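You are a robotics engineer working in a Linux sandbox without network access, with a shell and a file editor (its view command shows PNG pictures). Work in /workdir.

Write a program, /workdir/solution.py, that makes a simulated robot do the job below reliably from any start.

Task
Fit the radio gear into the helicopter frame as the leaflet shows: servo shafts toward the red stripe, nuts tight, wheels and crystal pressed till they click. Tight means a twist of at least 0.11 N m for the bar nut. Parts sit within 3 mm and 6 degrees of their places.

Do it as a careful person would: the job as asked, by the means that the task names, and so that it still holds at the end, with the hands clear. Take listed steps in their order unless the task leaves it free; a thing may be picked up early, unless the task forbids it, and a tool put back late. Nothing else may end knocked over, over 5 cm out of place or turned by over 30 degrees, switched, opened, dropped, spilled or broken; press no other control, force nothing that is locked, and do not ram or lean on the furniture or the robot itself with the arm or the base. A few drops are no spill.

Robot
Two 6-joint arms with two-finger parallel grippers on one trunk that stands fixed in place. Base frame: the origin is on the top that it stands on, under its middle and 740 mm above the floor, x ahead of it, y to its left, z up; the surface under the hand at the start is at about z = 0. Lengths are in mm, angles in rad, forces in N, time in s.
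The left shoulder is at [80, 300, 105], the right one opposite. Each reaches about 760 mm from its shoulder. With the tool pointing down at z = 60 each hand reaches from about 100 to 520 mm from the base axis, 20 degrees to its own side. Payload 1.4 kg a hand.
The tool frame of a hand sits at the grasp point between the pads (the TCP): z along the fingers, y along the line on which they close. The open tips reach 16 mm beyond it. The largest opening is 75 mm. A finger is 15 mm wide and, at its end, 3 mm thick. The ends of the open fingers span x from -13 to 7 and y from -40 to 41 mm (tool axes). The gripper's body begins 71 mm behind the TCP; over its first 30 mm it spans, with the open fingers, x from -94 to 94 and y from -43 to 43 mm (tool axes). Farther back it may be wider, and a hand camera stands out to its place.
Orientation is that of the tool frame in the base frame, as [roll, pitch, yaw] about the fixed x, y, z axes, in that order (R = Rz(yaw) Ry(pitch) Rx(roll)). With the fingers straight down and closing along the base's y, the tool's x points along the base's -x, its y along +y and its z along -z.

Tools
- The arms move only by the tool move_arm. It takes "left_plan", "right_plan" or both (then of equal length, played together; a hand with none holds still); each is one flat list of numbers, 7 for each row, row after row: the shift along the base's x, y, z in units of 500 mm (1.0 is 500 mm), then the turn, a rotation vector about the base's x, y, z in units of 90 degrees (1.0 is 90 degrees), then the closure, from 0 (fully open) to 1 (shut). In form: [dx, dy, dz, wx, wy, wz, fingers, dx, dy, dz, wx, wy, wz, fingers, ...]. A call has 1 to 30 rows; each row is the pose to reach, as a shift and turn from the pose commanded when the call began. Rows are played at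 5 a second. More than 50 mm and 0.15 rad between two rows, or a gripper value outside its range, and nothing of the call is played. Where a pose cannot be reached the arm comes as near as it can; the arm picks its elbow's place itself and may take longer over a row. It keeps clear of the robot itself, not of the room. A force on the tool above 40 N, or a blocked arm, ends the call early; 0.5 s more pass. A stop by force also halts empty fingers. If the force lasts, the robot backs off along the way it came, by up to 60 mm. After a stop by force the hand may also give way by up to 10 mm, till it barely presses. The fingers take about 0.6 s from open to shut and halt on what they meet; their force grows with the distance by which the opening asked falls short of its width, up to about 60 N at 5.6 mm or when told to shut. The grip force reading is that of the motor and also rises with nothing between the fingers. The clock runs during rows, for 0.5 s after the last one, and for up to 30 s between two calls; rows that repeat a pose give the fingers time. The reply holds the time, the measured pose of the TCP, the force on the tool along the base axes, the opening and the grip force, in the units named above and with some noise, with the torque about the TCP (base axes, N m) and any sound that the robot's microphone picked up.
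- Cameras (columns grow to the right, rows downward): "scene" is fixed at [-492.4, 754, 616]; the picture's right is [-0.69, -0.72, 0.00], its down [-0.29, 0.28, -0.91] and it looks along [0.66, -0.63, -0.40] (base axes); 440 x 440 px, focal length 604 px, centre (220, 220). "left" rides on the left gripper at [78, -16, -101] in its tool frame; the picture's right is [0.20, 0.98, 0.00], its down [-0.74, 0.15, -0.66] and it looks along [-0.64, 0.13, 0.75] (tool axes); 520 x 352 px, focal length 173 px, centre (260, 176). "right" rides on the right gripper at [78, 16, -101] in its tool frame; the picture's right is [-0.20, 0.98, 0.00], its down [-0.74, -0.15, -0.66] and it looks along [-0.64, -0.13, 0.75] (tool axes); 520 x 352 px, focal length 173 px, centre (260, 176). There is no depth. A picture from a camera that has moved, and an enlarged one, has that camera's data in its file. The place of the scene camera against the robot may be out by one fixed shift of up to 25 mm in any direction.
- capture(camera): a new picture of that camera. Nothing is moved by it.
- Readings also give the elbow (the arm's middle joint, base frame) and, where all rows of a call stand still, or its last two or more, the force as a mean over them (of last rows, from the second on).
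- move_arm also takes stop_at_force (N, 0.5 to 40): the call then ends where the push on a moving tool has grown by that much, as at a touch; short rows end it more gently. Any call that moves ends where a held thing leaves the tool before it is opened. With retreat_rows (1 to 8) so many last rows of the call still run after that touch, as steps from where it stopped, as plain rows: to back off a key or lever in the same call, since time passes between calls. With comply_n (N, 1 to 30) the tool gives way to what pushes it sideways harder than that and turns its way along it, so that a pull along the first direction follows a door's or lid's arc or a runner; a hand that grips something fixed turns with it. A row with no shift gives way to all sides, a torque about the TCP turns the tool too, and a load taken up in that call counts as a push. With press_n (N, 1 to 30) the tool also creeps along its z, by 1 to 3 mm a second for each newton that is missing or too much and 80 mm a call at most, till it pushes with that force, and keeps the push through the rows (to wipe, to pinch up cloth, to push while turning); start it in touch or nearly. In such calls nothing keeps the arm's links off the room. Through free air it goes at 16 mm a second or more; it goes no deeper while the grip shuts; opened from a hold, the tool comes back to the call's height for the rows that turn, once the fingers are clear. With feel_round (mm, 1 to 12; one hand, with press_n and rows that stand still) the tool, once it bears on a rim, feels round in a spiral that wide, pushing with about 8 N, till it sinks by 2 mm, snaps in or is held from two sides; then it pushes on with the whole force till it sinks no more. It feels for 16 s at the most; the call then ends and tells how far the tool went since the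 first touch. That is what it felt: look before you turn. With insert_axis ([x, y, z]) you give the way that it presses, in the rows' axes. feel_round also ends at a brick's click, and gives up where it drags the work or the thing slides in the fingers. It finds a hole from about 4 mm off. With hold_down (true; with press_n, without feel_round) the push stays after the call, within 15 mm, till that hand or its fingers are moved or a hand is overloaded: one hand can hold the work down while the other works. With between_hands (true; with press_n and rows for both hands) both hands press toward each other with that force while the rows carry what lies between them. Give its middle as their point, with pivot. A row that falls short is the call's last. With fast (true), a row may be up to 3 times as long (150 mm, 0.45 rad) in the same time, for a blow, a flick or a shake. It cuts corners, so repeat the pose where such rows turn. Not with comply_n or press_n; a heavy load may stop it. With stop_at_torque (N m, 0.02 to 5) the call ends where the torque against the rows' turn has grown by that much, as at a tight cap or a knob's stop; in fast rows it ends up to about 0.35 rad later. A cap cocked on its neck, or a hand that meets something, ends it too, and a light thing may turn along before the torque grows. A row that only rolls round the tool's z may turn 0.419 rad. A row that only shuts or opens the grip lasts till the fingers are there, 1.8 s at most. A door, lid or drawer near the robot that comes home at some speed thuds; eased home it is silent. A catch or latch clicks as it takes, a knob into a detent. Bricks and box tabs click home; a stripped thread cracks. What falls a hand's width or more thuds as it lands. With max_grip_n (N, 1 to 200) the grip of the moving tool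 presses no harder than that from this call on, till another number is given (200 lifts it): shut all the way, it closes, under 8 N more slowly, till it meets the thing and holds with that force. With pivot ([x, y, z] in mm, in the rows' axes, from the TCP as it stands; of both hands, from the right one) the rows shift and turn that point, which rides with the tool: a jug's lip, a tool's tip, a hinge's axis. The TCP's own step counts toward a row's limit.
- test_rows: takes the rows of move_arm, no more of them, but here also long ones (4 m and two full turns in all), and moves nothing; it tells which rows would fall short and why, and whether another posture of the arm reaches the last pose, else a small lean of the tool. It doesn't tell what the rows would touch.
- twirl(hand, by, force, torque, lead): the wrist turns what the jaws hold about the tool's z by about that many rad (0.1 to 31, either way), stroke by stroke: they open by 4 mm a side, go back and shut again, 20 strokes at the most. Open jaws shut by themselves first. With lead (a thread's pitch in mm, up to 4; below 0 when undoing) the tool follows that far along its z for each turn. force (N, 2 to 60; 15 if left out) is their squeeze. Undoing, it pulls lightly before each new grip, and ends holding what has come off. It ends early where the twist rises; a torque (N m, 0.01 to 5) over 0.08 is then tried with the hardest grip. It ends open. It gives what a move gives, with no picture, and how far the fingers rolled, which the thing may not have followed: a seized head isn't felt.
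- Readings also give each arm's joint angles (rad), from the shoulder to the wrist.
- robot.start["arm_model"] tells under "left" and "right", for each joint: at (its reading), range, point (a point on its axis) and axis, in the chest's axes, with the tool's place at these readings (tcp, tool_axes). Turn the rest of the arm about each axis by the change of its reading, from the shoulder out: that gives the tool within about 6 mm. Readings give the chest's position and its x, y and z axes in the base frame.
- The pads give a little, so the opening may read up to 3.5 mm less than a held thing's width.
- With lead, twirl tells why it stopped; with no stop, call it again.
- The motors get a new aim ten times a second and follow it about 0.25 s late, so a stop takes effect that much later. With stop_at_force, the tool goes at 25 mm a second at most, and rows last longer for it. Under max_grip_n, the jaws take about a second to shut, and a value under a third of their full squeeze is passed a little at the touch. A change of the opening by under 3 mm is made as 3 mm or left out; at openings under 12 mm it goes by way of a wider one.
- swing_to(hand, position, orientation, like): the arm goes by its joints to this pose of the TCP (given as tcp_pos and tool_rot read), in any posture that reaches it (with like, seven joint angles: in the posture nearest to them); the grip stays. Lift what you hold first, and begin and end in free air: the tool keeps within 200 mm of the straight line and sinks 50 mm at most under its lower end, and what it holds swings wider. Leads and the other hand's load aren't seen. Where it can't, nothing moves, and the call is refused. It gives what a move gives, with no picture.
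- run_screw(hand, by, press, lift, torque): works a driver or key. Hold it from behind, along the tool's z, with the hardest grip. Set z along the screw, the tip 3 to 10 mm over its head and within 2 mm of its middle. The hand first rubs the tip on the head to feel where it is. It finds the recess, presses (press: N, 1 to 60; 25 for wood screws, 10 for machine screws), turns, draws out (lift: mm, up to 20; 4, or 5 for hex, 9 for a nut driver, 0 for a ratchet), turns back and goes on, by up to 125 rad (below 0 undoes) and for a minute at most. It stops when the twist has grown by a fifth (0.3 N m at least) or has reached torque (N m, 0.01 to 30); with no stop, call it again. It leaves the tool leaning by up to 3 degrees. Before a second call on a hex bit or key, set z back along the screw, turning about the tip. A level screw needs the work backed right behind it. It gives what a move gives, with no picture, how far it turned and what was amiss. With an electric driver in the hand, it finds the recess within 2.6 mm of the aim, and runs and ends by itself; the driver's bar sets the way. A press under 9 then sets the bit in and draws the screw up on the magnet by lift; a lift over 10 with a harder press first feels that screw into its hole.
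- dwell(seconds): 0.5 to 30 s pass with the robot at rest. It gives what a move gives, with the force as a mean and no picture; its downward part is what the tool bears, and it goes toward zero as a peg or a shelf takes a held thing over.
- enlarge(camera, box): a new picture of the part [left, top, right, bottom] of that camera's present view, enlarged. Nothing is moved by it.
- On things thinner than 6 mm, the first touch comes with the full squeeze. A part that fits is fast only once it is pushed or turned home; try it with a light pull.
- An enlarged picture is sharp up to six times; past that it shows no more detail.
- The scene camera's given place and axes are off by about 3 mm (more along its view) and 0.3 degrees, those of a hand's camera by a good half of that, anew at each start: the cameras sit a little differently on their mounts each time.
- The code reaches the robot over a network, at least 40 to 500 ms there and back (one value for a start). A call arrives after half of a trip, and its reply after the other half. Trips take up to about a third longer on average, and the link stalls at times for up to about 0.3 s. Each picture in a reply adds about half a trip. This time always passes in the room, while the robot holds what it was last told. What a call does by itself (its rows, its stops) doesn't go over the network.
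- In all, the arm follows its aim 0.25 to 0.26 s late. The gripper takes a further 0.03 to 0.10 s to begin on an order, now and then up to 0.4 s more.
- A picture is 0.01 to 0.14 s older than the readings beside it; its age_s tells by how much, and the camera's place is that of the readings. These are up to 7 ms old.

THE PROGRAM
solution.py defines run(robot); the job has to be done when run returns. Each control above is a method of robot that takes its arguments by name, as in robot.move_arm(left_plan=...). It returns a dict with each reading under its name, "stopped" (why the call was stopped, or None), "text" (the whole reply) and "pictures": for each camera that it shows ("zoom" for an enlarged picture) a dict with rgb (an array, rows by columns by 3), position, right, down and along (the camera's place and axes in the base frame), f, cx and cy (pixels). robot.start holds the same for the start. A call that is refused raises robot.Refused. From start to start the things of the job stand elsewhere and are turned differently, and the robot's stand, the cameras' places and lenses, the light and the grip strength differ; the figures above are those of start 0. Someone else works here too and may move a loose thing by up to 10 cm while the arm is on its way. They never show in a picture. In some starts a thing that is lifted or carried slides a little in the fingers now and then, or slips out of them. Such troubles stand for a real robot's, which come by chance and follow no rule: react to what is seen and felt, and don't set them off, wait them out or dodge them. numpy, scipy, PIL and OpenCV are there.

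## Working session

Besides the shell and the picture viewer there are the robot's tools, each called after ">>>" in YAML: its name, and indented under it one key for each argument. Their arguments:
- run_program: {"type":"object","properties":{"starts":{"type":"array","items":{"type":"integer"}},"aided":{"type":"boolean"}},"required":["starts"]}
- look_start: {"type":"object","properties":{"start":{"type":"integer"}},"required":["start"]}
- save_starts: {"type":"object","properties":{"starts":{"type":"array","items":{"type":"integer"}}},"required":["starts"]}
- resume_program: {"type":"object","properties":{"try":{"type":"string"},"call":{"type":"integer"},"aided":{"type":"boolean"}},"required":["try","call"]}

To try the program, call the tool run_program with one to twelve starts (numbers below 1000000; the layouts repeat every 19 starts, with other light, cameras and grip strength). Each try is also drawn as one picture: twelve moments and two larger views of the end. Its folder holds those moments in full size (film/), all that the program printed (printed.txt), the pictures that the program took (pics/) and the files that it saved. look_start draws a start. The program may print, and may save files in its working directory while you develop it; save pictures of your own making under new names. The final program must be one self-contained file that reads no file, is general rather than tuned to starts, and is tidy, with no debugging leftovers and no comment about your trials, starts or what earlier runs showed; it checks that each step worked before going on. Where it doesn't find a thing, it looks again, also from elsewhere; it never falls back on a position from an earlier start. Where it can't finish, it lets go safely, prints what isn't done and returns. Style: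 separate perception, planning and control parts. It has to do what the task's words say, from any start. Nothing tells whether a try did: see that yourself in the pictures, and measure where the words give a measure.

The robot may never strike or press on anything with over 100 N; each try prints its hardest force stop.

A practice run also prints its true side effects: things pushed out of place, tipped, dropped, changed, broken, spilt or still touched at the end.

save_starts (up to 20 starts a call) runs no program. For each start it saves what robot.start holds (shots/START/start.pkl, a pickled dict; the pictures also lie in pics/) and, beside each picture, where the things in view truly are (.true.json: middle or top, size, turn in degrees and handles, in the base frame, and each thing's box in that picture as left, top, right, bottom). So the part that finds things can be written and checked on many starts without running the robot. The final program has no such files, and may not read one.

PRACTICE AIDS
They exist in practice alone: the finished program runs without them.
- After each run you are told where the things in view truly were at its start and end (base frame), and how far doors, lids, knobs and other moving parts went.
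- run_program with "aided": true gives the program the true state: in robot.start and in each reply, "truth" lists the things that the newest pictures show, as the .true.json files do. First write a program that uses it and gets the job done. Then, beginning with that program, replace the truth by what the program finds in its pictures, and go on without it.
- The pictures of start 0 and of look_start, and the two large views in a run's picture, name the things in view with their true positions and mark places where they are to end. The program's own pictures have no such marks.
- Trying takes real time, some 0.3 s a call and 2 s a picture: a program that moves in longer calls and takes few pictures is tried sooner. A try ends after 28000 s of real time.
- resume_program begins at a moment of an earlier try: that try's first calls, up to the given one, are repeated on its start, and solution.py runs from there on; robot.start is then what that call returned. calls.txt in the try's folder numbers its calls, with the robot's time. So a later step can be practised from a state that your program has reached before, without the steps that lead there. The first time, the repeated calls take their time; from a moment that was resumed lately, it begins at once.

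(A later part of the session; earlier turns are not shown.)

>>> run_program:
  starts: [247,249,251,254,255,257,258,260,261,262,264,265]

```text
start 247: the program ran to its end; ended at 2804 s after 1281 calls; force stops 0; side effects: none; picture: runs/034_start247/film.png
truly, at the start (base frame, mm): servo middle [410.0, -132.0, 34.0], turned -90.0 degrees; servo middle [437.0, -197.0, 34.0], turned -63.0 degrees; servo middle [309.0, -137.0, 34.0], turned -57.0 degrees; servo middle [320.0, -192.0, 34.0], turned -90.0 degrees; clamp bar middle [255.0, 63.0, 20.0], turned -90.0 degrees; clamp bar middle [163.0, 70.0, 20.0], turned 92.0 degrees; flight battery middle [235.0, 282.0, 27.0], turned -23.0 degrees; silver gyro middle [410.0, 278.0, 29.0], turned -90.0 degrees; red receiver middle [301.0, 262.0, 23.0], turned 167.0 degrees; bar nut middle [255.0, -57.0, 18.0], turned -90.0 degrees; bar nut middle [201.0, -104.0, 18.0], turned 119.0 degrees; servo wheel middle [250.0, -112.0, 17.0], turned -90.0 degrees; servo wheel middle [250.0, -167.0, 17.0], turned -90.0 degrees; servo wheel middle [148.0, -126.0, 5.0], turned 153.0 degrees; servo wheel middle [105.0, -38.0, 5.0], turned 30.0 degrees; receiver crystal middle [376.0, 237.0, 15.0], turned -108.0 degrees
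truly, at the end (base frame, mm): servo middle [379.0, -52.0, 48.0], turned -90.0 degrees; servo middle [379.0, 68.0, 48.0], turned -90.0 degrees; servo middle [379.0, -12.0, 48.0], turned -90.0 degrees; servo middle [379.0, 28.0, 48.0], turned -90.0 degrees; clamp bar middle [352.0, 8.0, 62.0], turned -90.0 degrees; clamp bar middle [407.0, 7.0, 62.0], turned 90.0 degrees; flight battery middle [380.0, 190.0, 41.0], turned -89.0 degrees; silver gyro middle [350.0, 132.0, 43.0], turned -91.0 degrees; red receiver middle [408.0, 132.0, 37.0], turned -90.0 degrees; bar nut middle [407.0, 8.0, 76.0], turned 8.0 degrees; bar nut middle [352.0, 8.0, 76.0], turned 83.0 degrees; servo wheel middle [388.0, 68.0, 70.0], turned 157.0 degrees; servo wheel middle [388.0, 28.0, 70.0], turned -72.0 degrees; servo wheel middle [388.0, -12.0, 70.0], turned -172.0 degrees; servo wheel middle [388.0, -52.0, 70.0], turned -130.0 degrees; receiver crystal middle [408.0, 132.0, 54.0], turned 89.0 degrees
All parts are fitted.

start 249: the program ran to its end; ended at 2495 s after 1352 calls; force stops 0; side effects: none; picture: runs/034_start249/film.png
truly, at the start (base frame, mm): servo middle [477.0, -147.0, 34.0], turned 86.0 degrees; servo middle [301.0, -55.0, 34.0], turned 167.0 degrees; servo middle [370.0, -132.0, 34.0], turned -90.0 degrees; servo middle [292.0, -250.0, 10.0], turned 121.0 degrees; clamp bar middle [305.0, 63.0, 20.0], turned -90.0 degrees; clamp bar middle [177.0, 118.0, 8.0], turned -101.0 degrees; flight battery middle [226.0, 319.0, 27.0], turned 30.0 degrees; silver gyro middle [473.0, 266.0, 29.0], turned -155.0 degrees; red receiver middle [339.0, 212.0, 23.0], turned 2.0 degrees; bar nut middle [344.0, -38.0, 18.0], turned -101.0 degrees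; bar nut middle [277.0, 166.0, 18.0], turned -70.0 degrees; servo wheel middle [300.0, -112.0, 17.0], turned -90.0 degrees; servo wheel middle [300.0, -167.0, 17.0], turned -90.0 degrees; servo wheel middle [133.0, -2.0, 5.0], turned -116.0 degrees; receiver crystal middle [334.0, 134.0, 15.0], turned 35.0 degrees; orange t-shirt middle [307.0, -376.0, 37.0], its own corners (two of the hem, then the upper outer ends) [[327.0, -431.0, 3.0], [290.0, -377.0, 1.0], [324.0, -284.0, 1.0], [357.0, -355.0, 1.0]], the middle of its top edge [324.0, -337.0, 53.0], 17% lying open
truly, at the end (base frame, mm): servo middle [430.0, -12.0, 48.0], turned -90.0 degrees; servo middle [430.0, 28.0, 48.0], turned -90.0 degrees; servo middle [429.0, -53.0, 48.0], turned -90.0 degrees; clamp bar middle [457.0, 7.0, 62.0], turned -90.0 degrees; clamp bar middle [402.0, 8.0, 62.0], turned 90.0 degrees; flight battery middle [430.0, 190.0, 41.0], turned -90.0 degrees; silver gyro middle [402.0, 133.0, 43.0], turned -90.0 degrees; red receiver middle [458.0, 132.0, 37.0], turned -90.0 degrees; bar nut middle [457.0, 8.0, 76.0], turned -172.0 degrees; servo wheel middle [439.0, 28.0, 70.0], turned -61.0 degrees; servo wheel middle [439.0, -12.0, 70.0], turned -138.0 degrees; servo wheel middle [438.0, -53.0, 70.0], turned -163.0 degrees; receiver crystal middle [458.0, 132.0, 54.0], turned 89.0 degrees; orange t-shirt middle [307.0, -376.0, 37.0], its own corners (two of the hem, then the upper outer ends) [[327.0, -431.0, 3.0], [290.0, -377.0, 1.0], [324.0, -284.0, 1.0], [357.0, -355.0, 1.0]], the middle of its top edge [324.0, -337.0, 53.0], 17% lying open; red tape gun middle [324.0, 459.0, 29.0], turned 2.0 degrees; blue lead middle [275.0, -545.0, 3.0]
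All parts are fitted.

start 251: the program ran to its end; ended at 2376 s after 1283 calls; force stops 0; side effects: none; picture: runs/034_start251/film.png
truly, at the start (base frame, mm): servo middle [457.0, -110.0, 34.0], turned 89.0 degrees; servo middle [466.0, -162.0, 34.0], turned 138.0 degrees; servo middle [370.0, -132.0, 34.0], turned -90.0 degrees; servo middle [370.0, -192.0, 34.0], turned -90.0 degrees; clamp bar middle [320.0, 95.0, 20.0], turned -94.0 degrees; clamp bar middle [164.0, 111.0, 15.0], turned 14.0 degrees; flight battery middle [221.0, 332.0, 27.0], turned 52.0 degrees; silver gyro middle [460.0, 278.0, 29.0], turned -90.0 degrees; red receiver middle [337.0, 253.0, 23.0], turned 85.0 degrees; bar nut middle [307.0, -34.0, 18.0], turned -93.0 degrees; bar nut middle [200.0, -139.0, 6.0], turned -165.0 degrees; servo wheel middle [300.0, -112.0, 17.0], turned -90.0 degrees; servo wheel middle [311.0, -199.0, 17.0], turned -155.0 degrees; servo wheel middle [213.0, 52.0, 17.0], turned 89.0 degrees; servo wheel middle [214.0, -39.0, 17.0], turned 16.0 degrees; receiver crystal middle [345.0, 215.0, 15.0], turned -90.0 degrees
truly, at the end (base frame, mm): servo middle [430.0, -12.0, 48.0], turned -90.0 degrees; servo middle [429.0, -52.0, 48.0], turned -90.0 degrees; servo middle [429.0, 68.0, 48.0], turned -90.0 degrees; servo middle [430.0, 27.0, 48.0], turned -90.0 degrees; clamp bar middle [457.0, 7.0, 62.0], turned -90.0 degrees; clamp bar middle [402.0, 8.0, 62.0], turned 90.0 degrees; flight battery middle [430.0, 190.0, 42.0], turned -90.0 degrees; silver gyro middle [400.0, 132.0, 43.0], turned -90.0 degrees; red receiver middle [458.0, 131.0, 37.0], turned -90.0 degrees; bar nut middle [457.0, 8.0, 76.0], turned -87.0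 degrees; bar nut middle [402.0, 8.0, 76.0], turned -127.0 degrees; servo wheel middle [438.0, -52.0, 70.0], turned 85.0 degrees; servo wheel middle [439.0, -12.0, 70.0], turned -53.0 degrees; servo wheel middle [439.0, 28.0, 70.0], turned 75.0 degrees; servo wheel middle [438.0, 68.0, 70.0], turned -135.0 degrees; receiver crystal middle [458.0, 131.0, 54.0], turned -89.0 degrees
All parts are fitted.

start 254: the program ran to its end; ended at 2500 s after 1382 calls; force stops 0; side effects: none; picture: runs/034_start254/film.png
truly, at the start (base frame, mm): servo middle [414.0, -148.0, 34.0], turned 77.0 degrees; servo middle [460.0, -192.0, 34.0], turned -90.0 degrees; servo middle [342.0, -137.0, 34.0], turned 10.0 degrees; servo middle [370.0, -192.0, 34.0], turned -90.0 degrees; clamp bar middle [341.0, 63.0, 20.0], turned -94.0 degrees; clamp bar middle [199.0, 257.0, 15.0], turned 83.0 degrees; flight battery middle [280.0, 244.0, 27.0], turned -91.0 degrees; silver gyro middle [460.0, 278.0, 29.0], turned -90.0 degrees; red receiver middle [375.0, 268.0, 23.0], turned -90.0 degrees; bar nut middle [305.0, -57.0, 18.0], turned -90.0 degrees; bar nut middle [216.0, 19.0, 18.0], turned 25.0 degrees; servo wheel middle [312.0, -209.0, 17.0], turned 37.0 degrees; servo wheel middle [297.0, -95.0, 17.0], turned -111.0 degrees; servo wheel middle [204.0, -90.0, 10.0], turned 89.0 degrees; servo wheel middle [121.0, -72.0, 5.0], turned -3.0 degrees; receiver crystal middle [340.0, 210.0, 15.0], turned 98.0 degrees
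truly, at the end (base frame, mm): servo middle [429.0, -53.0, 48.0], turned -90.0 degrees; servo middle [430.0, 28.0, 48.0], turned -90.0 degrees; servo middle [429.0, 68.0, 48.0], turned -90.0 degrees; servo middle [429.0, -12.0, 48.0], turned -90.0 degrees; clamp bar middle [457.0, 8.0, 62.0], turned -90.0 degrees; clamp bar middle [402.0, 9.0, 62.0], turned -90.0 degrees; flight battery middle [430.0, 190.0, 42.0], turned -90.0 degrees; silver gyro middle [400.0, 132.0, 43.0], turned -89.0 degrees; red receiver middle [458.0, 132.0, 37.0], turned -90.0 degrees; bar nut middle [402.0, 8.0, 76.0], turned 124.0 degrees; bar nut middle [457.0, 8.0, 76.0], turned 21.0 degrees; servo wheel middle [438.0, -12.0, 70.0], turned 72.0 degrees; servo wheel middle [438.0, 68.0, 70.0], turned -92.0 degrees; servo wheel middle [438.0, -53.0, 70.0], turned -130.0 degrees; servo wheel middle [439.0, 28.0, 70.0], turned 59.0 degrees; receiver crystal middle [458.0, 132.0, 54.0], turned 93.0 degrees
All parts are fitted.

start 255: the program ran to its end; ended at 2587 s after 1329 calls; force stops 0; side effects: none; picture: runs/034_start255/film.png
truly, at the start (base frame, mm): servo middle [460.0, -132.0, 34.0], turned -90.0 degrees; servo middle [460.0, -192.0, 34.0], turned -90.0 degrees; servo middle [370.0, -132.0, 34.0], turned -90.0 degrees; servo middle [299.0, -219.0, 34.0], turned 121.0 degrees; clamp bar middle [305.0, 63.0, 20.0], turned -90.0 degrees; clamp bar middle [206.0, 195.0, 19.0], turned -24.0 degrees; flight battery middle [218.0, 299.0, 27.0], turned 177.0 degrees; silver gyro middle [460.0, 278.0, 29.0], turned -90.0 degrees; red receiver middle [362.0, 277.0, 23.0], turned -31.0 degrees; bar nut middle [329.0, -61.0, 18.0], turned -152.0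 degrees; servo wheel middle [300.0, -112.0, 17.0], turned -90.0 degrees; servo wheel middle [365.0, -196.0, 17.0], turned -22.0 degrees; servo wheel middle [219.0, -182.0, 17.0], turned 6.0 degrees; servo wheel middle [221.0, -61.0, 17.0], turned 163.0 degrees; receiver crystal middle [349.0, 161.0, 15.0], turned -143.0 degrees; orange t-shirt middle [307.0, -376.0, 37.0], its own corners (two of the hem, then the upper outer ends) [[327.0, -431.0, 3.0], [290.0, -377.0, 1.0], [325.0, -284.0, 1.0], [357.0, -355.0, 1.0]], the middle of its top edge [324.0, -337.0, 53.0], 17% lying open
truly, at the end (base frame, mm): servo middle [429.0, 28.0, 48.0], turned -90.0 degrees; servo middle [429.0, -11.0, 48.0], turned -90.0 degrees; servo middle [430.0, -52.0, 48.0], turned -90.0 degrees; servo middle [430.0, 68.0, 48.0], turned -91.0 degrees; clamp bar middle [457.0, 8.0, 62.0], turned -90.0 degrees; clamp bar middle [402.0, 7.0, 62.0], turned -90.0 degrees; flight battery middle [430.0, 190.0, 42.0], turned -90.0 degrees; silver gyro middle [401.0, 132.0, 43.0], turned -90.0 degrees; red receiver middle [458.0, 132.0, 37.0], turned -90.0 degrees; bar nut middle [402.0, 8.0, 76.0], turned -66.0 degrees; servo wheel middle [439.0, 68.0, 70.0], turned 174.0 degrees; receiver crystal middle [458.0, 132.0, 54.0], turned -91.0 degrees; orange t-shirt middle [307.0, -376.0, 37.0], its own corners (two of the hem, then the upper outer ends) [[327.0, -431.0, 3.0], [290.0, -377.0, 1.0], [325.0, -284.0, 1.0], [357.0, -355.0, 1.0]], the middle of its top edge [324.0, -337.0, 53.0], 17% lying open; red tape gun middle [324.0, 459.0, 29.0], turned 2.0 degrees; blue lead middle [275.0, -545.0, 3.0]; blue plug middle [379.0, -515.0, 7.0], turned -90.0 degrees
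All parts are fitted.

start 257: the program ran to its end; ended at 2751 s after 1354 calls; force stops 0; side effects: none; picture: runs/034_start257/film.png
truly, at the start (base frame, mm): servo middle [460.0, 68.0, 34.0], turned -90.0 degrees; servo middle [494.0, 16.0, 34.0], turned -170.0 degrees; servo middle [370.0, 68.0, 34.0], turned -90.0 degrees; servo middle [425.0, -6.0, 34.0], turned 49.0 degrees; clamp bar middle [305.0, 263.0, 20.0], turned -90.0 degrees; clamp bar middle [181.0, 331.0, 15.0], turned 121.0 degrees; flight battery middle [212.0, 482.0, 27.0], turned 12.0 degrees; silver gyro middle [487.0, 473.0, 29.0], turned 135.0 degrees; red receiver middle [375.0, 468.0, 23.0], turned -90.0 degrees; bar nut middle [340.0, 141.0, 18.0], turned -157.0 degrees; bar nut middle [200.0, 98.0, 10.0], turned -60.0 degrees; servo wheel middle [297.0, 154.0, 17.0], turned -7.0 degrees; servo wheel middle [300.0, 33.0, 17.0], turned -90.0 degrees; servo wheel middle [204.0, 2.0, 10.0], turned -2.0 degrees; servo wheel middle [158.0, 203.0, 5.0], turned -24.0 degrees; receiver crystal middle [310.0, 375.0, 15.0], turned -1.0 degrees
truly, at the end (base frame, mm): servo middle [431.0, 228.0, 48.0], turned -90.0 degrees; servo middle [430.0, 188.0, 48.0], turned -90.0 degrees; servo middle [431.0, 268.0, 48.0], turned -90.0 degrees; servo middle [430.0, 148.0, 48.0], turned -90.0 degrees; clamp bar middle [457.0, 208.0, 62.0], turned 90.0 degrees; clamp bar middle [402.0, 207.0, 62.0], turned -90.0 degrees; flight battery middle [429.0, 390.0, 41.0], turned -90.0 degrees; silver gyro middle [401.0, 333.0, 43.0], turned -89.0 degrees; red receiver middle [458.0, 332.0, 37.0], turned -90.0 degrees; bar nut middle [457.0, 208.0, 76.0], turned 161.0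 degrees; bar nut middle [402.0, 208.0, 76.0], turned -171.0 degrees; servo wheel middle [440.0, 228.0, 70.0], turned 150.0 degrees; servo wheel middle [440.0, 268.0, 70.0], turned 91.0 degrees; servo wheel middle [439.0, 148.0, 70.0], turned -11.0 degrees; servo wheel middle [439.0, 188.0, 70.0], turned -150.0 degrees; receiver crystal middle [458.0, 332.0, 54.0], turned 89.0 degrees
All parts are fitted.

start 258: the program ran to its end; ended at 2237 s after 1279 calls; force stops 0; side effects: none; picture: runs/034_start258/film.png
truly, at the start (base frame, mm): servo middle [460.0, -82.0, 34.0], turned -90.0 degrees; servo middle [480.0, -122.0, 34.0], turned 105.0 degrees; servo middle [370.0, -82.0, 34.0], turned -90.0 degrees; servo middle [399.0, -157.0, 34.0], turned 24.0 degrees; clamp bar middle [305.0, 113.0, 20.0], turned -90.0 degrees; clamp bar middle [189.0, 230.0, 8.0], turned 98.0 degrees; flight battery middle [174.0, 102.0, 15.0], turned 168.0 degrees; silver gyro middle [460.0, 328.0, 29.0], turned -90.0 degrees; red receiver middle [375.0, 318.0, 23.0], turned -90.0 degrees; bar nut middle [335.0, -14.0, 18.0], turned -72.0 degrees; servo wheel middle [300.0, -62.0, 17.0], turned -90.0 degrees; servo wheel middle [300.0, -117.0, 17.0], turned -90.0 degrees; servo wheel middle [217.0, -34.0, 17.0], turned -107.0 degrees; receiver crystal middle [350.0, 98.0, 15.0], turned -66.0 degrees; orange t-shirt middle [307.0, -326.0, 37.0], its own corners (two of the hem, then the upper outer ends) [[327.0, -381.0, 3.0], [290.0, -327.0, 1.0], [325.0, -234.0, 1.0], [357.0, -305.0, 1.0]], the middle of its top edge [324.0, -287.0, 53.0], 17% lying open; helicopter frame middle [430.0, 118.0, 45.0], turned -90.0 degrees
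truly, at the end (base frame, mm): servo middle [430.0, 38.0, 48.0], turned -90.0 degrees; servo middle [429.0, -2.0, 48.0], turned -90.0 degrees; servo middle [430.0, 118.0, 48.0], turned -90.0 degrees; servo middle [430.0, 78.0, 48.0], turned -90.0 degrees; clamp bar middle [458.0, 58.0, 62.0], turned -90.0 degrees; clamp bar middle [402.0, 58.0, 62.0], turned 90.0 degrees; flight battery middle [430.0, 239.0, 41.0], turned -90.0 degrees; silver gyro middle [402.0, 182.0, 43.0], turned -90.0 degrees; red receiver middle [460.0, 182.0, 37.0], turned -90.0 degrees; bar nut middle [457.0, 58.0, 76.0], turned -90.0 degrees; bar nut middle [402.0, 58.0, 76.0], turned 179.0 degrees; servo wheel middle [439.0, 78.0, 70.0], turned 169.0 degrees; servo wheel middle [439.0, 38.0, 70.0], turned 76.0 degrees; servo wheel middle [439.0, 118.0, 70.0], turned -102.0 degrees; servo wheel middle [438.0, -2.0, 70.0], turned 126.0 degrees; receiver crystal middle [460.0, 182.0, 54.0], turned -90.0 degrees
All parts are fitted.

start 260: the program ran to its end; ended at 2286 s after 1249 calls; force stops 0; side effects: none; picture: runs/034_start260/film.png
truly, at the start (base frame, mm): servo middle [460.0, 68.0, 34.0], turned -90.0 degrees; servo middle [500.0, 28.0, 34.0], turned -97.0 degrees; servo middle [370.0, 68.0, 34.0], turned -90.0 degrees; servo middle [352.0, -62.0, 10.0], turned 131.0 degrees; clamp bar middle [305.0, 263.0, 20.0], turned -90.0 degrees; clamp bar middle [187.0, 420.0, 17.0], turned -172.0 degrees; flight battery middle [244.0, 511.0, 27.0], turned -112.0 degrees; silver gyro middle [473.0, 457.0, 29.0], turned 4.0 degrees; red receiver middle [357.0, 474.0, 23.0], turned 108.0 degrees; bar nut middle [330.0, 163.0, 18.0], turned 1.0 degrees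; bar nut middle [280.0, 366.0, 18.0], turned 145.0 degrees; servo wheel middle [300.0, 88.0, 17.0], turned -90.0 degrees; servo wheel middle [386.0, 22.0, 17.0], turned -161.0 degrees; servo wheel middle [150.0, -8.0, 5.0], turned -46.0 degrees; receiver crystal middle [325.0, 421.0, 15.0], turned -121.0 degrees; helicopter frame middle [430.0, 268.0, 45.0], turned -90.0 degrees
truly, at the end (base frame, mm): servo middle [431.0, 228.0, 48.0], turned -90.0 degrees; servo middle [430.0, 188.0, 48.0], turned -90.0 degrees; servo middle [431.0, 268.0, 48.0], turned -90.0 degrees; clamp bar middle [457.0, 208.0, 62.0], turned 90.0 degrees; clamp bar middle [402.0, 208.0, 62.0], turned -90.0 degrees; flight battery middle [429.0, 390.0, 41.0], turned -90.0 degrees; silver gyro middle [400.0, 332.0, 43.0], turned -90.0 degrees; red receiver middle [458.0, 332.0, 37.0], turned -90.0 degrees; bar nut middle [457.0, 208.0, 76.0], turned -108.0 degrees; servo wheel middle [440.0, 268.0, 70.0], turned -159.0 degrees; receiver crystal middle [458.0, 332.0, 54.0], turned 89.0 degrees; blue lead middle [275.0, -345.0, 3.0]; blue plug middle [379.0, -375.0, 7.0], turned -90.0 degrees; green plug middle [379.0, -445.0, 7.0], turned -90.0 degrees; blue plug middle [379.0, -315.0, 7.0], turned -90.0 degrees; radio board middle [360.0, 268.0, 9.0], turned -90.0 degrees
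All parts are fitted.

start 261: the program ran to its end; ended at 2050 s after 1215 calls; force stops 0; side effects: none; picture: runs/034_start261/film.png
truly, at the start (base frame, mm): servo middle [460.0, -132.0, 34.0], turned -90.0 degrees; servo middle [496.0, -206.0, 34.0], turned -122.0 degrees; servo middle [370.0, -132.0, 34.0], turned -90.0 degrees; servo middle [343.0, -189.0, 34.0], turned 168.0 degrees; clamp bar middle [305.0, 63.0, 20.0], turned -90.0 degrees; clamp bar middle [189.0, 140.0, 17.0], turned -4.0 degrees; flight battery middle [223.0, 337.0, 27.0], turned -100.0 degrees; silver gyro middle [460.0, 278.0, 29.0], turned -90.0 degrees; red receiver middle [334.0, 285.0, 23.0], turned 10.0 degrees; bar nut middle [161.0, 41.0, 6.0], turned -6.0 degrees; servo wheel middle [300.0, -112.0, 17.0], turned -90.0 degrees; servo wheel middle [300.0, -167.0, 17.0], turned -90.0 degrees; servo wheel middle [166.0, -171.0, 5.0], turned 18.0 degrees; servo wheel middle [118.0, -121.0, 5.0], turned 16.0 degrees; orange t-shirt middle [307.0, -376.0, 37.0], its own corners (two of the hem, then the upper outer ends) [[327.0, -431.0, 3.0], [290.0, -377.0, 1.0], [325.0, -284.0, 1.0], [357.0, -355.0, 1.0]], the middle of its top edge [324.0, -337.0, 53.0], 17% lying open; red tape gun middle [324.0, 459.0, 29.0], turned 2.0 degrees
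truly, at the end (base frame, mm): servo middle [429.0, 27.0, 48.0], turned -90.0 degrees; servo middle [429.0, -53.0, 48.0], turned -90.0 degrees; servo middle [430.0, 68.0, 48.0], turned -90.0 degrees; servo middle [430.0, -12.0, 48.0], turned -90.0 degrees; clamp bar middle [457.0, 8.0, 62.0], turned -90.0 degrees; clamp bar middle [402.0, 8.0, 62.0], turned -90.0 degrees; flight battery middle [430.0, 190.0, 42.0], turned -90.0 degrees; silver gyro middle [401.0, 133.0, 43.0], turned -90.0 degrees; red receiver middle [459.0, 132.0, 37.0], turned -91.0 degrees; bar nut middle [457.0, 8.0, 76.0], turned 79.0 degrees; bar nut middle [402.0, 8.0, 76.0], turned 15.0 degrees; servo wheel middle [439.0, 68.0, 70.0], turned -60.0 degrees; servo wheel middle [438.0, 27.0, 70.0], turned -59.0 degrees; servo wheel middle [439.0, -12.0, 70.0], turned 89.0 degrees; servo wheel middle [438.0, -52.0, 70.0], turned 104.0 degrees; receiver crystal middle [459.0, 132.0, 54.0], turned -92.0 degrees
All parts are fitted.

start 262: the program ran to its end; ended at 2784 s after 1529 calls; force stops 0; side effects: none; picture: runs/034_start262/film.png
truly, at the start (base frame, mm): servo middle [485.0, -126.0, 34.0], turned 172.0 degrees; servo middle [460.0, -192.0, 34.0], turned -90.0 degrees; servo middle [345.0, 126.0, 34.0], turned -179.0 degrees; servo middle [368.0, -239.0, 27.0], turned -5.0 degrees; clamp bar middle [305.0, 63.0, 20.0], turned -90.0 degrees; clamp bar middle [226.0, 105.0, 20.0], turned 90.0 degrees; flight battery middle [280.0, 326.0, 27.0], turned -1.0 degrees; silver gyro middle [460.0, 278.0, 29.0], turned -90.0 degrees; red receiver middle [368.0, 281.0, 23.0], turned 29.0 degrees; bar nut middle [365.0, -111.0, 18.0], turned -74.0 degrees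; servo wheel middle [354.0, -158.0, 17.0], turned 52.0 degrees; servo wheel middle [300.0, -167.0, 17.0], turned -90.0 degrees; receiver crystal middle [325.0, -110.0, 15.0], turned -146.0 degrees; orange t-shirt middle [307.0, -376.0, 37.0], its own corners (two of the hem, then the upper outer ends) [[327.0, -431.0, 3.0], [290.0, -377.0, 1.0], [325.0, -284.0, 1.0], [357.0, -355.0, 1.0]], the middle of its top edge [324.0, -337.0, 53.0], 17% lying open; red tape gun middle [324.0, 459.0, 29.0], turned 2.0 degrees; helicopter frame middle [430.0, 68.0, 45.0], turned -90.0 degrees
truly, at the end (base frame, mm): servo middle [429.0, -12.0, 48.0], turned -90.0 degrees; servo middle [429.0, -52.0, 48.0], turned -90.0 degrees; servo middle [430.0, 68.0, 48.0], turned -90.0 degrees; servo middle [430.0, 28.0, 48.0], turned -90.0 degrees; clamp bar middle [402.0, 8.0, 62.0], turned -90.0 degrees; clamp bar middle [457.0, 8.0, 62.0], turned 90.0 degrees; flight battery middle [430.0, 190.0, 41.0], turned -90.0 degrees; silver gyro middle [401.0, 132.0, 43.0], turned -91.0 degrees; red receiver middle [458.0, 132.0, 37.0], turned -90.0 degrees; bar nut middle [457.0, 8.0, 76.0], turned -4.0 degrees; bar nut middle [402.0, 8.0, 76.0], turned -140.0 degrees; servo wheel middle [438.0, -12.0, 70.0], turned -15.0 degrees; servo wheel middle [438.0, -53.0, 70.0], turned 148.0 degrees; servo wheel middle [439.0, 68.0, 70.0], turned -149.0 degrees; servo wheel middle [439.0, 28.0, 70.0], turned -30.0 degrees; receiver crystal middle [458.0, 132.0, 54.0], turned 89.0 degrees
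All parts are fitted.

start 264: the program ran to its end; ended at 2550 s after 1310 calls; force stops 0; side effects: none; picture: runs/034_start264/film.png
truly, at the start (base frame, mm): servo middle [390.0, -32.0, 34.0], turned -51.0 degrees; servo middle [426.0, -106.0, 34.0], turned -10.0 degrees; servo middle [320.0, -32.0, 34.0], turned -90.0 degrees; servo middle [327.0, -147.0, 10.0], turned -153.0 degrees; clamp bar middle [255.0, 163.0, 20.0], turned -90.0 degrees; clamp bar middle [150.0, 244.0, 17.0], turned 73.0 degrees; flight battery middle [195.0, 379.0, 27.0], turned 165.0 degrees; silver gyro middle [410.0, 378.0, 29.0], turned -90.0 degrees; red receiver middle [336.0, 370.0, 23.0], turned 62.0 degrees; bar nut middle [277.0, 43.0, 18.0], turned 179.0 degrees; bar nut middle [230.0, 279.0, 18.0], turned 167.0 degrees; servo wheel middle [250.0, -12.0, 17.0], turned -90.0 degrees; servo wheel middle [250.0, -67.0, 17.0], turned -90.0 degrees; servo wheel middle [227.0, 30.0, 17.0], turned -44.0 degrees; receiver crystal middle [284.0, 117.0, 15.0], turned 59.0 degrees; helicopter frame middle [380.0, 168.0, 45.0], turned -90.0 degrees
truly, at the end (base frame, mm): servo middle [380.0, 128.0, 48.0], turned -90.0 degrees; servo middle [380.0, 88.0, 48.0], turned -90.0 degrees; servo middle [381.0, 168.0, 48.0], turned -90.0 degrees; servo middle [381.0, 48.0, 48.0], turned -90.0 degrees; clamp bar middle [408.0, 109.0, 62.0], turned -90.0 degrees; clamp bar middle [353.0, 109.0, 62.0], turned -90.0 degrees; flight battery middle [380.0, 289.0, 41.0], turned -90.0 degrees; silver gyro middle [351.0, 233.0, 43.0], turned -90.0 degrees; red receiver middle [408.0, 233.0, 37.0], turned -90.0 degrees; bar nut middle [408.0, 108.0, 76.0],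 turned -174.0 degrees; bar nut middle [353.0, 108.0, 76.0], turned -52.0 degrees; servo wheel middle [390.0, 168.0, 70.0], turned -162.0 degrees; servo wheel middle [389.0, 88.0, 70.0], turned 103.0 degrees; servo wheel middle [390.0, 48.0, 70.0], turned 47.0 degrees; servo wheel middle [389.0, 128.0, 70.0], turned -1.0 degrees; receiver crystal middle [408.0, 233.0, 54.0], turned 90.0 degrees
All parts are fitted.

start 265: the program ran to its end; ended at 2775 s after 1389 calls; force stops 0; side effects: none; picture: runs/034_start265/film.png
truly, at the start (base frame, mm): servo middle [460.0, -132.0, 34.0], turned -90.0 degrees; servo middle [486.0, -251.0, 10.0], turned -124.0 degrees; servo middle [370.0, -132.0, 34.0], turned -90.0 degrees; servo middle [370.0, -192.0, 34.0], turned -90.0 degrees; clamp bar middle [305.0, 63.0, 20.0], turned -90.0 degrees; clamp bar middle [175.0, 205.0, 8.0], turned -82.0 degrees; flight battery middle [271.0, 228.0, 27.0], turned 34.0 degrees; silver gyro middle [452.0, 251.0, 29.0], turned 179.0 degrees; red receiver middle [375.0, 268.0, 23.0], turned -90.0 degrees; bar nut middle [318.0, -44.0, 18.0], turned 32.0 degrees; bar nut middle [234.0, -162.0, 18.0], turned -172.0 degrees; servo wheel middle [300.0, -112.0, 17.0], turned -90.0 degrees; servo wheel middle [300.0, -167.0, 17.0], turned -90.0 degrees; servo wheel middle [184.0, -20.0, 5.0], turned -133.0 degrees; receiver crystal middle [341.0, 157.0, 15.0], turned -119.0 degrees; orange t-shirt middle [307.0, -376.0, 37.0], its own corners (two of the hem, then the upper outer ends) [[327.0, -431.0, 3.0], [290.0, -377.0, 1.0], [325.0, -284.0, 1.0], [357.0, -355.0, 1.0]], the middle of its top edge [324.0, -337.0, 53.0], 17% lying open
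truly, at the end (base frame, mm): servo middle [430.0, 68.0, 48.0], turned -90.0 degrees; clamp bar middle [457.0, 8.0, 62.0], turned -90.0 degrees; clamp bar middle [402.0, 8.0, 62.0], turned 90.0 degrees; flight battery middle [430.0, 191.0, 41.0], turned -90.0 degrees; silver gyro middle [401.0, 132.0, 43.0], turned -89.0 degrees; red receiver middle [459.0, 132.0, 37.0], turned -90.0 degrees; servo wheel middle [439.0, 68.0, 70.0], turned 90.0 degrees; receiver crystal middle [459.0, 132.0, 54.0], turned -91.0 degrees; orange t-shirt middle [307.0, -376.0, 37.0], its own corners (two of the hem, then the upper outer ends) [[327.0, -431.0, 3.0], [290.0, -377.0, 1.0], [325.0, -284.0, 1.0], [357.0, -355.0, 1.0]], the middle of its top edge [324.0, -337.0, 53.0], 17% lying open; red tape gun middle [324.0, 459.0, 29.0], turned 2.0 degrees; blue lead middle [275.0, -545.0, 3.0]; blue plug middle [379.0, -515.0, 7.0], turned -90.0 degrees; blue plug middle [379.0, -575.0, 7.0], turned -90.0 degrees; green plug middle [379.0, -645.0, 7.0], turned -90.0 degrees; radio board middle [360.0, 68.0, 9.0], turned -90.0 degrees; helicopter frame middle [430.0, 68.0, 45.0], turned -90.0 degrees
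All parts are fitted.
```

```bash
cd /workdir; ./st 034 | cut -c1-900
```

```text
247 L0 2804s cpu122  [] SER SER SER SER <313 cannot be set down as it is held> set_down <338 cannot be set down as it is held> set_down BAR BAR NUT NUT WHE WHE <980 the hand did not get there> WHE WHE REC GYR BAT set_down CRY
249 L2 2495s cpu274  [] SER SER set_down SER <283 slip> lose seek set_down SER BAR <409 cannot be set down as it is held> set_down BAR NUT NUT WHE WHE WHE lose <1074 is gone> seek <1083 the arm fell short> WHE REC GYR BAT <1242 the hand did not get there> set_down CRY
251 L4 2376s cpu237  <86 the arm fell short> [wheel] SER <148 slip> lose seek SER set_down SER set_down SER BAR BAR NUT <666 is not where it was> NUT WHE lose <952 is gone> seek WHE WHE WHE REC GYR BAT set_down CRY
254 L7 2500s cpu235  [] set_down SER SER SER set_down SER BAR set_down BAR NUT NUT WHE WHE WHE <1057 the hand did not get there> <1072 the hand did not get there> WHE REC GYR BAT set_down set_down set_down set_down set_down CRY
255 L8 2587s cpu156  [servo] set_down SER SER SER seek SER BAR set_down BAR NUT NUT WHE WHE WHE set_down WHE REC <1187 is not where it was> GYR BAT set_down CRY
257 L10 2750s cpu179  <28 stopped in row 9 (right hand): t> [] SER SER SER set_down SER BAR BAR NUT NUT WHE WHE WHE set_down lose <1056 is gone> WHE lose <1067 is gone> seek REC GYR BAT set_down push_home push_home CRY
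258 L11 2237s cpu140  [servo] SER set_down SER seek SER set_down SER BAR BAR NUT NUT WHE WHE WHE WHE REC GYR <1136 is not where it was> BAT set_down CRY
260 L13 2286s cpu213  [gyro] SER SER SER set_down set_down SER BAR BAR NUT NUT WHE WHE WHE WHE REC seek <1043 is not where it was> <1050 is not where it was> <1066 slip> lose seek GYR BAT set_down CRY
261 L14 2050s cpu131  [servo] SER SER SER seek SER BAR BAR NUT NUT WHE WHE WHE WHE REC GYR BAT set_down set_down CRY
262 L15 2784s cpu385  [gyro] SER set_down set_down SER set_down SER SER BAR BAR NUT NUT <1016 the hand did not get there> <1031 the hand did not get there> WHE WHE WHE WHE REC seek seek set_down <1356 is not where it was> <1375 cannot be set down as it is held> set_down GYR BAT set_down CRY
264 L17 2550s cpu244  [] SER set_down SER set_down SER set_down set_down SER <366 slip> lose seek BAR set_down BAR NUT NUT WHE WHE WHE WHE REC GYR BAT set_down set_down CRY
265 L18 2775s cpu243  [servo] set_down SER SER seek set_down SER seek set_down set_down SER BAR set_down set_down BAR NUT NUT WHE WHE lose <1098 is gone> seek WHE WHE REC GYR BAT set_down CRY
```

```bash
cd /workdir && ls && wc -l src/*.py && diff -r src src_034 && echo same && ./lg2 034:257 20 35 | cut -c1-400
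```

```text
build.sh
dev
lay.py
lg
lg2
mem.log
mont.py
pics
runs
shots
solution.py
src
src_028
src_032
src_033
src_034
st
start0
   110 src/a_head.py
   242 src/b_models.py
    84 src/c_shapes.py
   154 src/c_zparts.py
   272 src/d_fit.py
   117 src/e_calibration.py
   357 src/f_find.py
    47 src/g_scene.py
   176 src/h_plan.py
   251 src/h_zgrasp.py
   284 src/i_control.py
   248 src/j_look.py
   251 src/k_handle.py
   254 src/l_job.py
  2847 total
same
22 add_frame right (1.0 2.3 0.6 y0.1 t0.5) 0.89 729 res [-0.12 -0.21 0.01 -0.13 -0.26 -0.01]
26 find_frame (6.6 6.3 4.2 y-0.0 t0.3) 0.92 549
26 add_frame right (6.6 6.3 4.2 y-0.0 t0.3) 0.92 549 res [-2.96 -3.43 -1.14 -0.15 -0.47 -0.05]
28 > move_arm stopped in row 9 (right hand): the arm was blocked; the commanded pose is now the measured one
28 SETBACK stopped in row 9 (right hand): the arm was blocked; the commanded pose is now the measured one ['cross', 'follow', 'play', 'note']
30 add_frame right (0.4 -3.0 -1.3 y-0.1 t0.1) 0.9 535 res [-0.26 0.99 0.24 0.03 -0.27 0.05]
34 find_frame (1.4 -8.1 1.7 y-6.5 t1.2) 0.81 852
35 find_frame (0.1 -7.4 2.4 y-6.3 t0.8) 0.87 850
35 add_frame left (0.1 -7.4 2.4 y-6.3 t0.8) 0.87 850 res [-0.01 0. 0.01 -0. 0.01 -0. ]
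```

```bash
cd /workdir && ls runs | tail -15 && ls runs/034_start257 && sed -n 24,32p runs/034_start257/calls.txt | cut -c1-600
```

```text
033_start244
033_start245
033_start246
034_start247
034_start249
034_start251
034_start254
034_start255
034_start257
034_start258
034_start260
034_start261
034_start262
034_start264
034_start265
calls.txt
d
film
film.png
log.txt
pics
printed.txt
solution.py
24 45.5 s move_arm
25 47.9 s move_arm
26 48.1 s enlarge
27 48.6 s enlarge
28 51.8 s move_arm
29 52.8 s swing_to
30 53.0 s enlarge
31 53.4 s capture
32 58.4 s move_arm
```

```bash
cd /workdir && cat src/i_control.py
```

```text
# ======================================================================================
# Control: the soft joints and the cameras
# ======================================================================================

class Setback(Exception):
    """A step did not go as planned."""


SAG = np.array([0, -0.55, -0.55, -2, -4, 0]) * 1e-3
FRICTION = np.array([6.5, 3, 5, 12, 13, 12]) * 1e-3
FRICTION_PER_TORQUE = np.array([0, 2.2, 2.2, 5, 6, 0]) * 1e-3
RUN_UP = 0.025
LANDING_WAYS = np.array([1, 1, -1, 1, 1, 1])
CREEP_PULLS = 0.8 * np.array([[1, 0, 0, 0, 0, 0], [0, 0, 1, 1, 0, 0]])
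PRESS_FORCES = (5, 10, 15, 20, 24, 28)
CREEP_TIME = np.array([42, 110, 55, 140, 350, 260.])


def resting_lag(hand, joints, ways):
    """How far each joint comes to rest behind its aim, by the way (-1 to 1) that it was pulled."""
    torque = weight_torque(hand, joints)
    return SAG * torque + ways * (FRICTION + FRICTION_PER_TORQUE * np.abs(torque))


def picture_pose(picture):
    axes = np.transpose([picture["right"], picture["down"], picture["along"]])
    return pose(picture["position"], turn(turn_of(axes)))


class Arm:
    """One arm.  Its aim is what the motors are told; its joints are where it truly is."""

    def __init__(self, robot, hand):
        self.robot, self.hand = robot, hand
        self.reply = robot.dwell(seconds=0.5)
        self.lens = robot.capture(camera=hand)["pictures"][hand]
        self.calibration = Calibration(hand, inverse(self.read_pose) @ picture_pose(self.lens))
        self.trim = np.zeros(6)
        self.read = joints_for(hand, self.read_pose)
        self.aim = self.read.copy()
        self.local_error = np.zeros(6)
        self.asked_opening = FULL_OPENING
        self.held, self.grip = None, None
        self.mat_colour = PLAIN_MAT
        self.clicked = False

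    def reading(self, name):
        return np.asarray(self.reply[f"{self.hand}_{name}"], float)

    @property
    def read_pose(self):
        return pose(self.reading("tcp_pos"), Rotation.from_euler("xyz", self.reading("tool_rot")).as_matrix())

    @property
    def opening(self):
        return float(self.reading("width"))

    @property
    def joints(self):
        return self.read + self.correction(self.read, self.aim - self.read)

    @property
    def tool(self):
        return self.calibration.tool(self.joints)

    @property
    def camera(self):
        return self.tool @ self.calibration.mount

    @property
    def fingers(self):
        return Body(hand_shape(round(2 * self.opening) / 2), self.tool)

    @property
    def load(self):
        """Points of the held part in the tool's axes, as a list of none or one array."""
        return [carry(self.grip, self.held.shape.skin[0][:50])] if self.held else []

    def bodies(self):
        base = self.calibration.base
        return [Body(body.shape, base @ body.pose) for body in arm_bodies(self.hand, self.joints)]

    def correction(self, joints, lag):
        return self.calibration.correction(self.calibration.terms(joints, lag)) + self.local_error

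    def aim_for(self, joints, ways):
        """The aim that brings the joints to rest here when they come moving in these ways."""
        lag = resting_lag(self.hand, joints, ways)
        return joints + lag - self.correction(joints, lag)

    def call(self, control, **arguments):
        try:
            return getattr(self.robot, control)(**arguments)
        except self.robot.Refused as refusal:
            raise Setback(str(refusal)) from refusal

    def note(self, reply):
        """Take in the readings after a move."""
        self.reply = reply
        self.read = joints_for(self.hand, self.read_pose, stretch=True)
        self.clicked |= bool(re.search("heard:.*(snap|click)", reply["text"]))
        if reply["stopped"]:
            self.aim = self.read.copy()
            raise Setback(reply["stopped"])

    def wait(self, seconds=0.5):
        self.note(self.call("dwell", seconds=seconds))

    def rows(self, aims, openings):
        """The argument that has the robot run through these aims and openings."""
        steps = step_between(tool_pose(self.hand, self.aim), tool_pose(self.hand, aims))
        closure = np.clip(1 - np.broadcast_to(openings, len(aims)) / FULL_OPENING, 0, 1)
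        return {f"{self.hand}_plan": np.c_[steps[:, :3] / 500, steps[:, 3:] / (90 * DEG), closure].ravel().tolist()}

    def can_follow(self, postures, opening):
        """Whether the robot itself finds that the arm can run through these postures."""
        aims = [self.aim_for(joints, 0) for joints in postures]
        return "fall short" not in self.call("test_rows", **self.rows(aims, opening))["text"]

    def play(self, aims, opening=None, **options):
        """Send these aims as rows, with more rows between those that lie too far apart."""
        for _ in range(2):
            aims = np.vstack([self.aim, aims])
            steps = step_between(tool_pose(self.hand, aims[:-1]), tool_pose(self.hand, aims[1:]))
            counts = np.maximum(norm(steps[:, :3]) / 46, norm(steps[:, 3:]) / 0.14).astype(int) + 2
            aims = np.vstack([np.linspace(a, b, count)[1:] for a, b, count in zip(aims, aims[1:], counts)])
        openings = np.broadcast_to(self.asked_opening if opening is None else opening, len(aims))
        for first in range(0, len(aims), 30):
            some = slice(first, first + 30)
            reply = self.call("move_arm", **self.rows(aims[some], openings[some]), **options)
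            self.aim, self.asked_opening = aims[some][-1], openings[some][-1]
            self.note(reply)
            shortfall = re.search(r"short by ([\d.]+) mm and ([\d.]+) rad", reply["text"])
            if shortfall and float(shortfall[1]) + 100 * float(shortfall[2]) > 15:
                raise Setback("the arm fell short")

    def anchor(self, pull=0.0):
        """Aim the motors outright at where the joints are, since errors add up from call to call."""
        aim = self.aim_for(self.joints, pull)
        tool = tool_pose(self.hand, aim)
        try:
            reply = self.call("swing_to", hand=self.hand, position=tool[:3, 3].tolist(),
                              orientation=Rotation.from_matrix(tool[:3, :3]).as_euler("xyz").tolist())
            self.aim = aim
            self.note(reply)
        except Setback:
            self.play([aim], comply_n=30)

    def follow(self, path, pace=40.0, opening=None, **options):
        """Run along a path of postures by up to pace mm a row, easing in and out."""
        tools = tool_pose(self.hand, path)
        steps = step_between(tools[:-1], tools[1:])
        length = np.r_[0, np.cumsum(np.maximum(norm(steps[:, :3]) / pace, norm(steps[:, 3:]) / 0.12) + 1e-6)]
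        count = int(np.ceil(length[-1] + 2.5))
        speed = np.minimum(np.minimum(np.arange(1, count + 1) / 3, np.arange(count, 0, -1) / 4), 1)
        marks = np.cumsum(speed) / speed.sum() * length[-1]
        postures = np.transpose([np.interp(marks, length, column) for column in path.T])
        ways, aims = np.zeros(6), []
        for before, posture in zip([path[0], *postures], postures):
            ways = np.clip(ways + (posture - before) / 0.008, -1, 1)
            aims.append(self.aim_for(posture, ways))
        self.play([*aims, aims[-1]], opening, **options)

    def miss(self, goal, point):
        """The step from the tool to a goal, taken at a point that rides with the tool."""
        return step_between(self.tool @ pose(point), goal @ pose(point))

    def posture_for(self, tool):
        joints = self.calibration.joints(tool)
        if not (np.minimum(joints - JOINT_LOW, JOINT_HIGH - joints) > -0.02).all():
            raise Setback("the place is out of reach")
        return joints

    def glide(self, target, pace=10.0):
        """Bring the joints exactly to a nearby posture.

        A stuck joint cannot make a small step, so it backs off first and takes a run-up.
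        The joints that have far to go set off when those have landed, and the shoulder comes down last.
        """
        start = self.joints
        rows = []
        if target[1] - start[1] < RUN_UP and self.tool[2, 3] - self.calibration.tool(target)[2, 3] < 12:
            start[1] = target[1] - 1.5 * RUN_UP
            rows.append(self.aim_for(start, -SHOULDER_JOINT))
        far = np.abs(target - start) > 0.8 * RUN_UP
        ways = np.where(far, np.sign(target - start), LANDING_WAYS)
        end = self.aim_for(target, ways) + ways * self.trim
        waiting = self.aim_for(start, -SHOULDER_JOINT * len(rows))
        back = np.where(far, waiting, self.aim_for(target - ways * RUN_UP, -ways))
        ready = np.where(far, self.aim_for(start, ways), end)
        step = step_between(*tool_pose(self.hand, [start, target]))
        count = int(max(norm(step[:3]) / pace, norm(step[3:]) / 0.07)) + 4
        self.play([*rows, back, *np.linspace(back, ready, 8), *np.linspace(ready, end, count)[1:], end], comply_n=30)
        self.trim += 0.3 * np.clip(ways * (target - self.joints), -0.006, 0.006) - 0.05 * self.trim

    def reach(self, goal, allowed, point=TIP, tries=4):
        """Bring the tool to a goal in free air, to within the allowed shift and turn."""
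        for attempt in range(tries):
            if (np.abs(self.miss(goal, point)) < allowed).all():
                return
            if attempt:
                self.anchor()
            self.glide(self.posture_for(goal))
        if (np.abs(self.miss(goal, point)) > allowed + tolerance(3, 3, 3, 3)).any():
            raise Setback("the hand did not get there")

    def creep(self, shift, point):
        """Ease a point of the tool sideways, by pulling on the joints too gently to break them loose."""
        band = resting_lag(self.hand, self.read, 1) - resting_lag(self.hand, self.read, 0)
        motion = self.calibration.jacobian(self.joints, carry(self.tool, point))[:3]
        times = np.linalg.solve(motion @ np.vstack([CREEP_PULLS * band / CREEP_TIME, SHOULDER_JOINT]).T, shift)[:2]
        longest = max(np.abs(times).max(), 2.0)
        self.anchor(times / longest @ CREEP_PULLS)
        self.wait(min(longest, 20) - 1)
        self.anchor()

    def stroke(self, depth):
        """Lower the tool by the shoulder alone, so that the other joints keep their places."""
        start = self.joints
        end = start + self.shoulder_turn(depth)
        rows = np.linspace(self.aim_for(start, np.sign(end - start)), self.aim_for(end, np.sign(end - start)), 4)
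        self.play(rows, comply_n=30)

    def shoulder_turn(self, depth):
        return SHOULDER_JOINT * -depth / self.calibration.jacobian(self.joints, self.tool[:3, 3])[2, 1]

    def effort(self, force, point, joints=None):
        """What must be added to the aim for a force (N) at a point of the tool."""
        joints = self.joints if joints is None else joints
        place = carry(self.calibration.tool(joints), point)
        return force @ self.calibration.jacobian(joints, place)[:3] / 1000 / JOINT_STIFFNESS

    def press(self, point):
        """Push down with a point of the tool, harder and harder till something clicks."""
        for force in PRESS_FORCES:
            done = self.clicked
            aim = self.aim_for(self.joints, SHOULDER_JOINT) + self.effort(-force * Z, point)
            self.play([*np.linspace(self.aim, aim, 5)[1:], aim, aim])
            if done:
                break
        self.play(np.linspace(self.aim, self.aim_for(self.joints, 0), 5)[1:])

    def sweep(self, tools, push=0.0):
        """Run through closely spaced poses, leading each joint by its friction and pushing down a little."""
        path = np.array([self.posture_for(tool) for tool in tools])
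        ways = np.tanh(np.gradient(path, axis=0) / 0.002)
        self.play([self.aim_for(joints, way) + self.effort(-push * Z, TIP, joints) for joints, way in zip(path, ways)])

    def twist(self, axis_point):
        """The torque (N m) that the readings show against a clockwise turn about an upright axis."""
        lever = (self.tool[:3, 3] - axis_point) @ self.calibration.base[:3, :3] / 1000
        return (self.reading("moment") + np.cross(lever, self.reading("wrist_force")))[2]

    def straight(self, goal, pace=10.0, **options):
        """Move the tool along a straight line."""
        start = self.tool
        path = self.calibration.joints(nudged(start, np.linspace(0, step_between(start, goal), 6)))
        self.follow(np.vstack([self.joints, path[np.isfinite(path).all(1)]]), pace, **options)

    def relax(self, opening=None, **options):
        """Let the motors stop pulling, so that the joints neither creep nor press."""
        self.play([self.aim_for(self.joints, 0)], opening, comply_n=30, **options)

    def set_opening(self, opening, **options):
        self.play([self.aim], opening, **options)

    def picture(self, box=None):
        """A view from the hand's camera: all of it, or a box of it enlarged."""
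        if box is None:
            picture = self.call("capture", camera=self.hand)["pictures"][self.hand]
        else:
            picture = self.call("enlarge", camera=self.hand, box=[int(v) for v in box])["pictures"]["zoom"]
        self.read = joints_for(self.hand, self.calibration.reading_at(picture_pose(picture), self.read_pose), stretch=True)
        return View(picture, self.camera, self.mat_colour)

    def box_round(self, points, least=87):
        """The box of the camera's view that holds these points."""
        lens = View(self.lens, self.camera, self.mat_colour)
        pixels = np.clip(lens.project(points)[0], 0, lens.size)
        size = np.rint(lens.size * np.clip(((np.ptp(pixels, 0) + 4) / lens.size).max(), least / lens.size[0], 1))
        corner = np.clip(np.rint((pixels.min(0) + pixels.max(0) - size) / 2), 0, lens.size - size)
        return [*corner, *(corner + size)]
```

```bash
cd /workdir && grep -n -A12 "^28 " runs/034_start257/log.txt | cut -c1-900 | head -40; ls runs/034_start257/d | head -20; grep -n "^2[3-9] " runs/034_start257/log.txt | cut -c1-300; cat runs/034_start257/printed.txt | tail -5
```

```text
0002.png
0004.png
0012.png
0012_ff.pkl
0013.png
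0013_ff.pkl
0015.png
0015_ff.pkl
0016.png
0016_ff.pkl
0018.png
0018_ff.pkl
0019.png
0022.png
0023.png
0026.png
0026_ff.pkl
0027.png
0030.png
0031.png
All parts are fitted.
```

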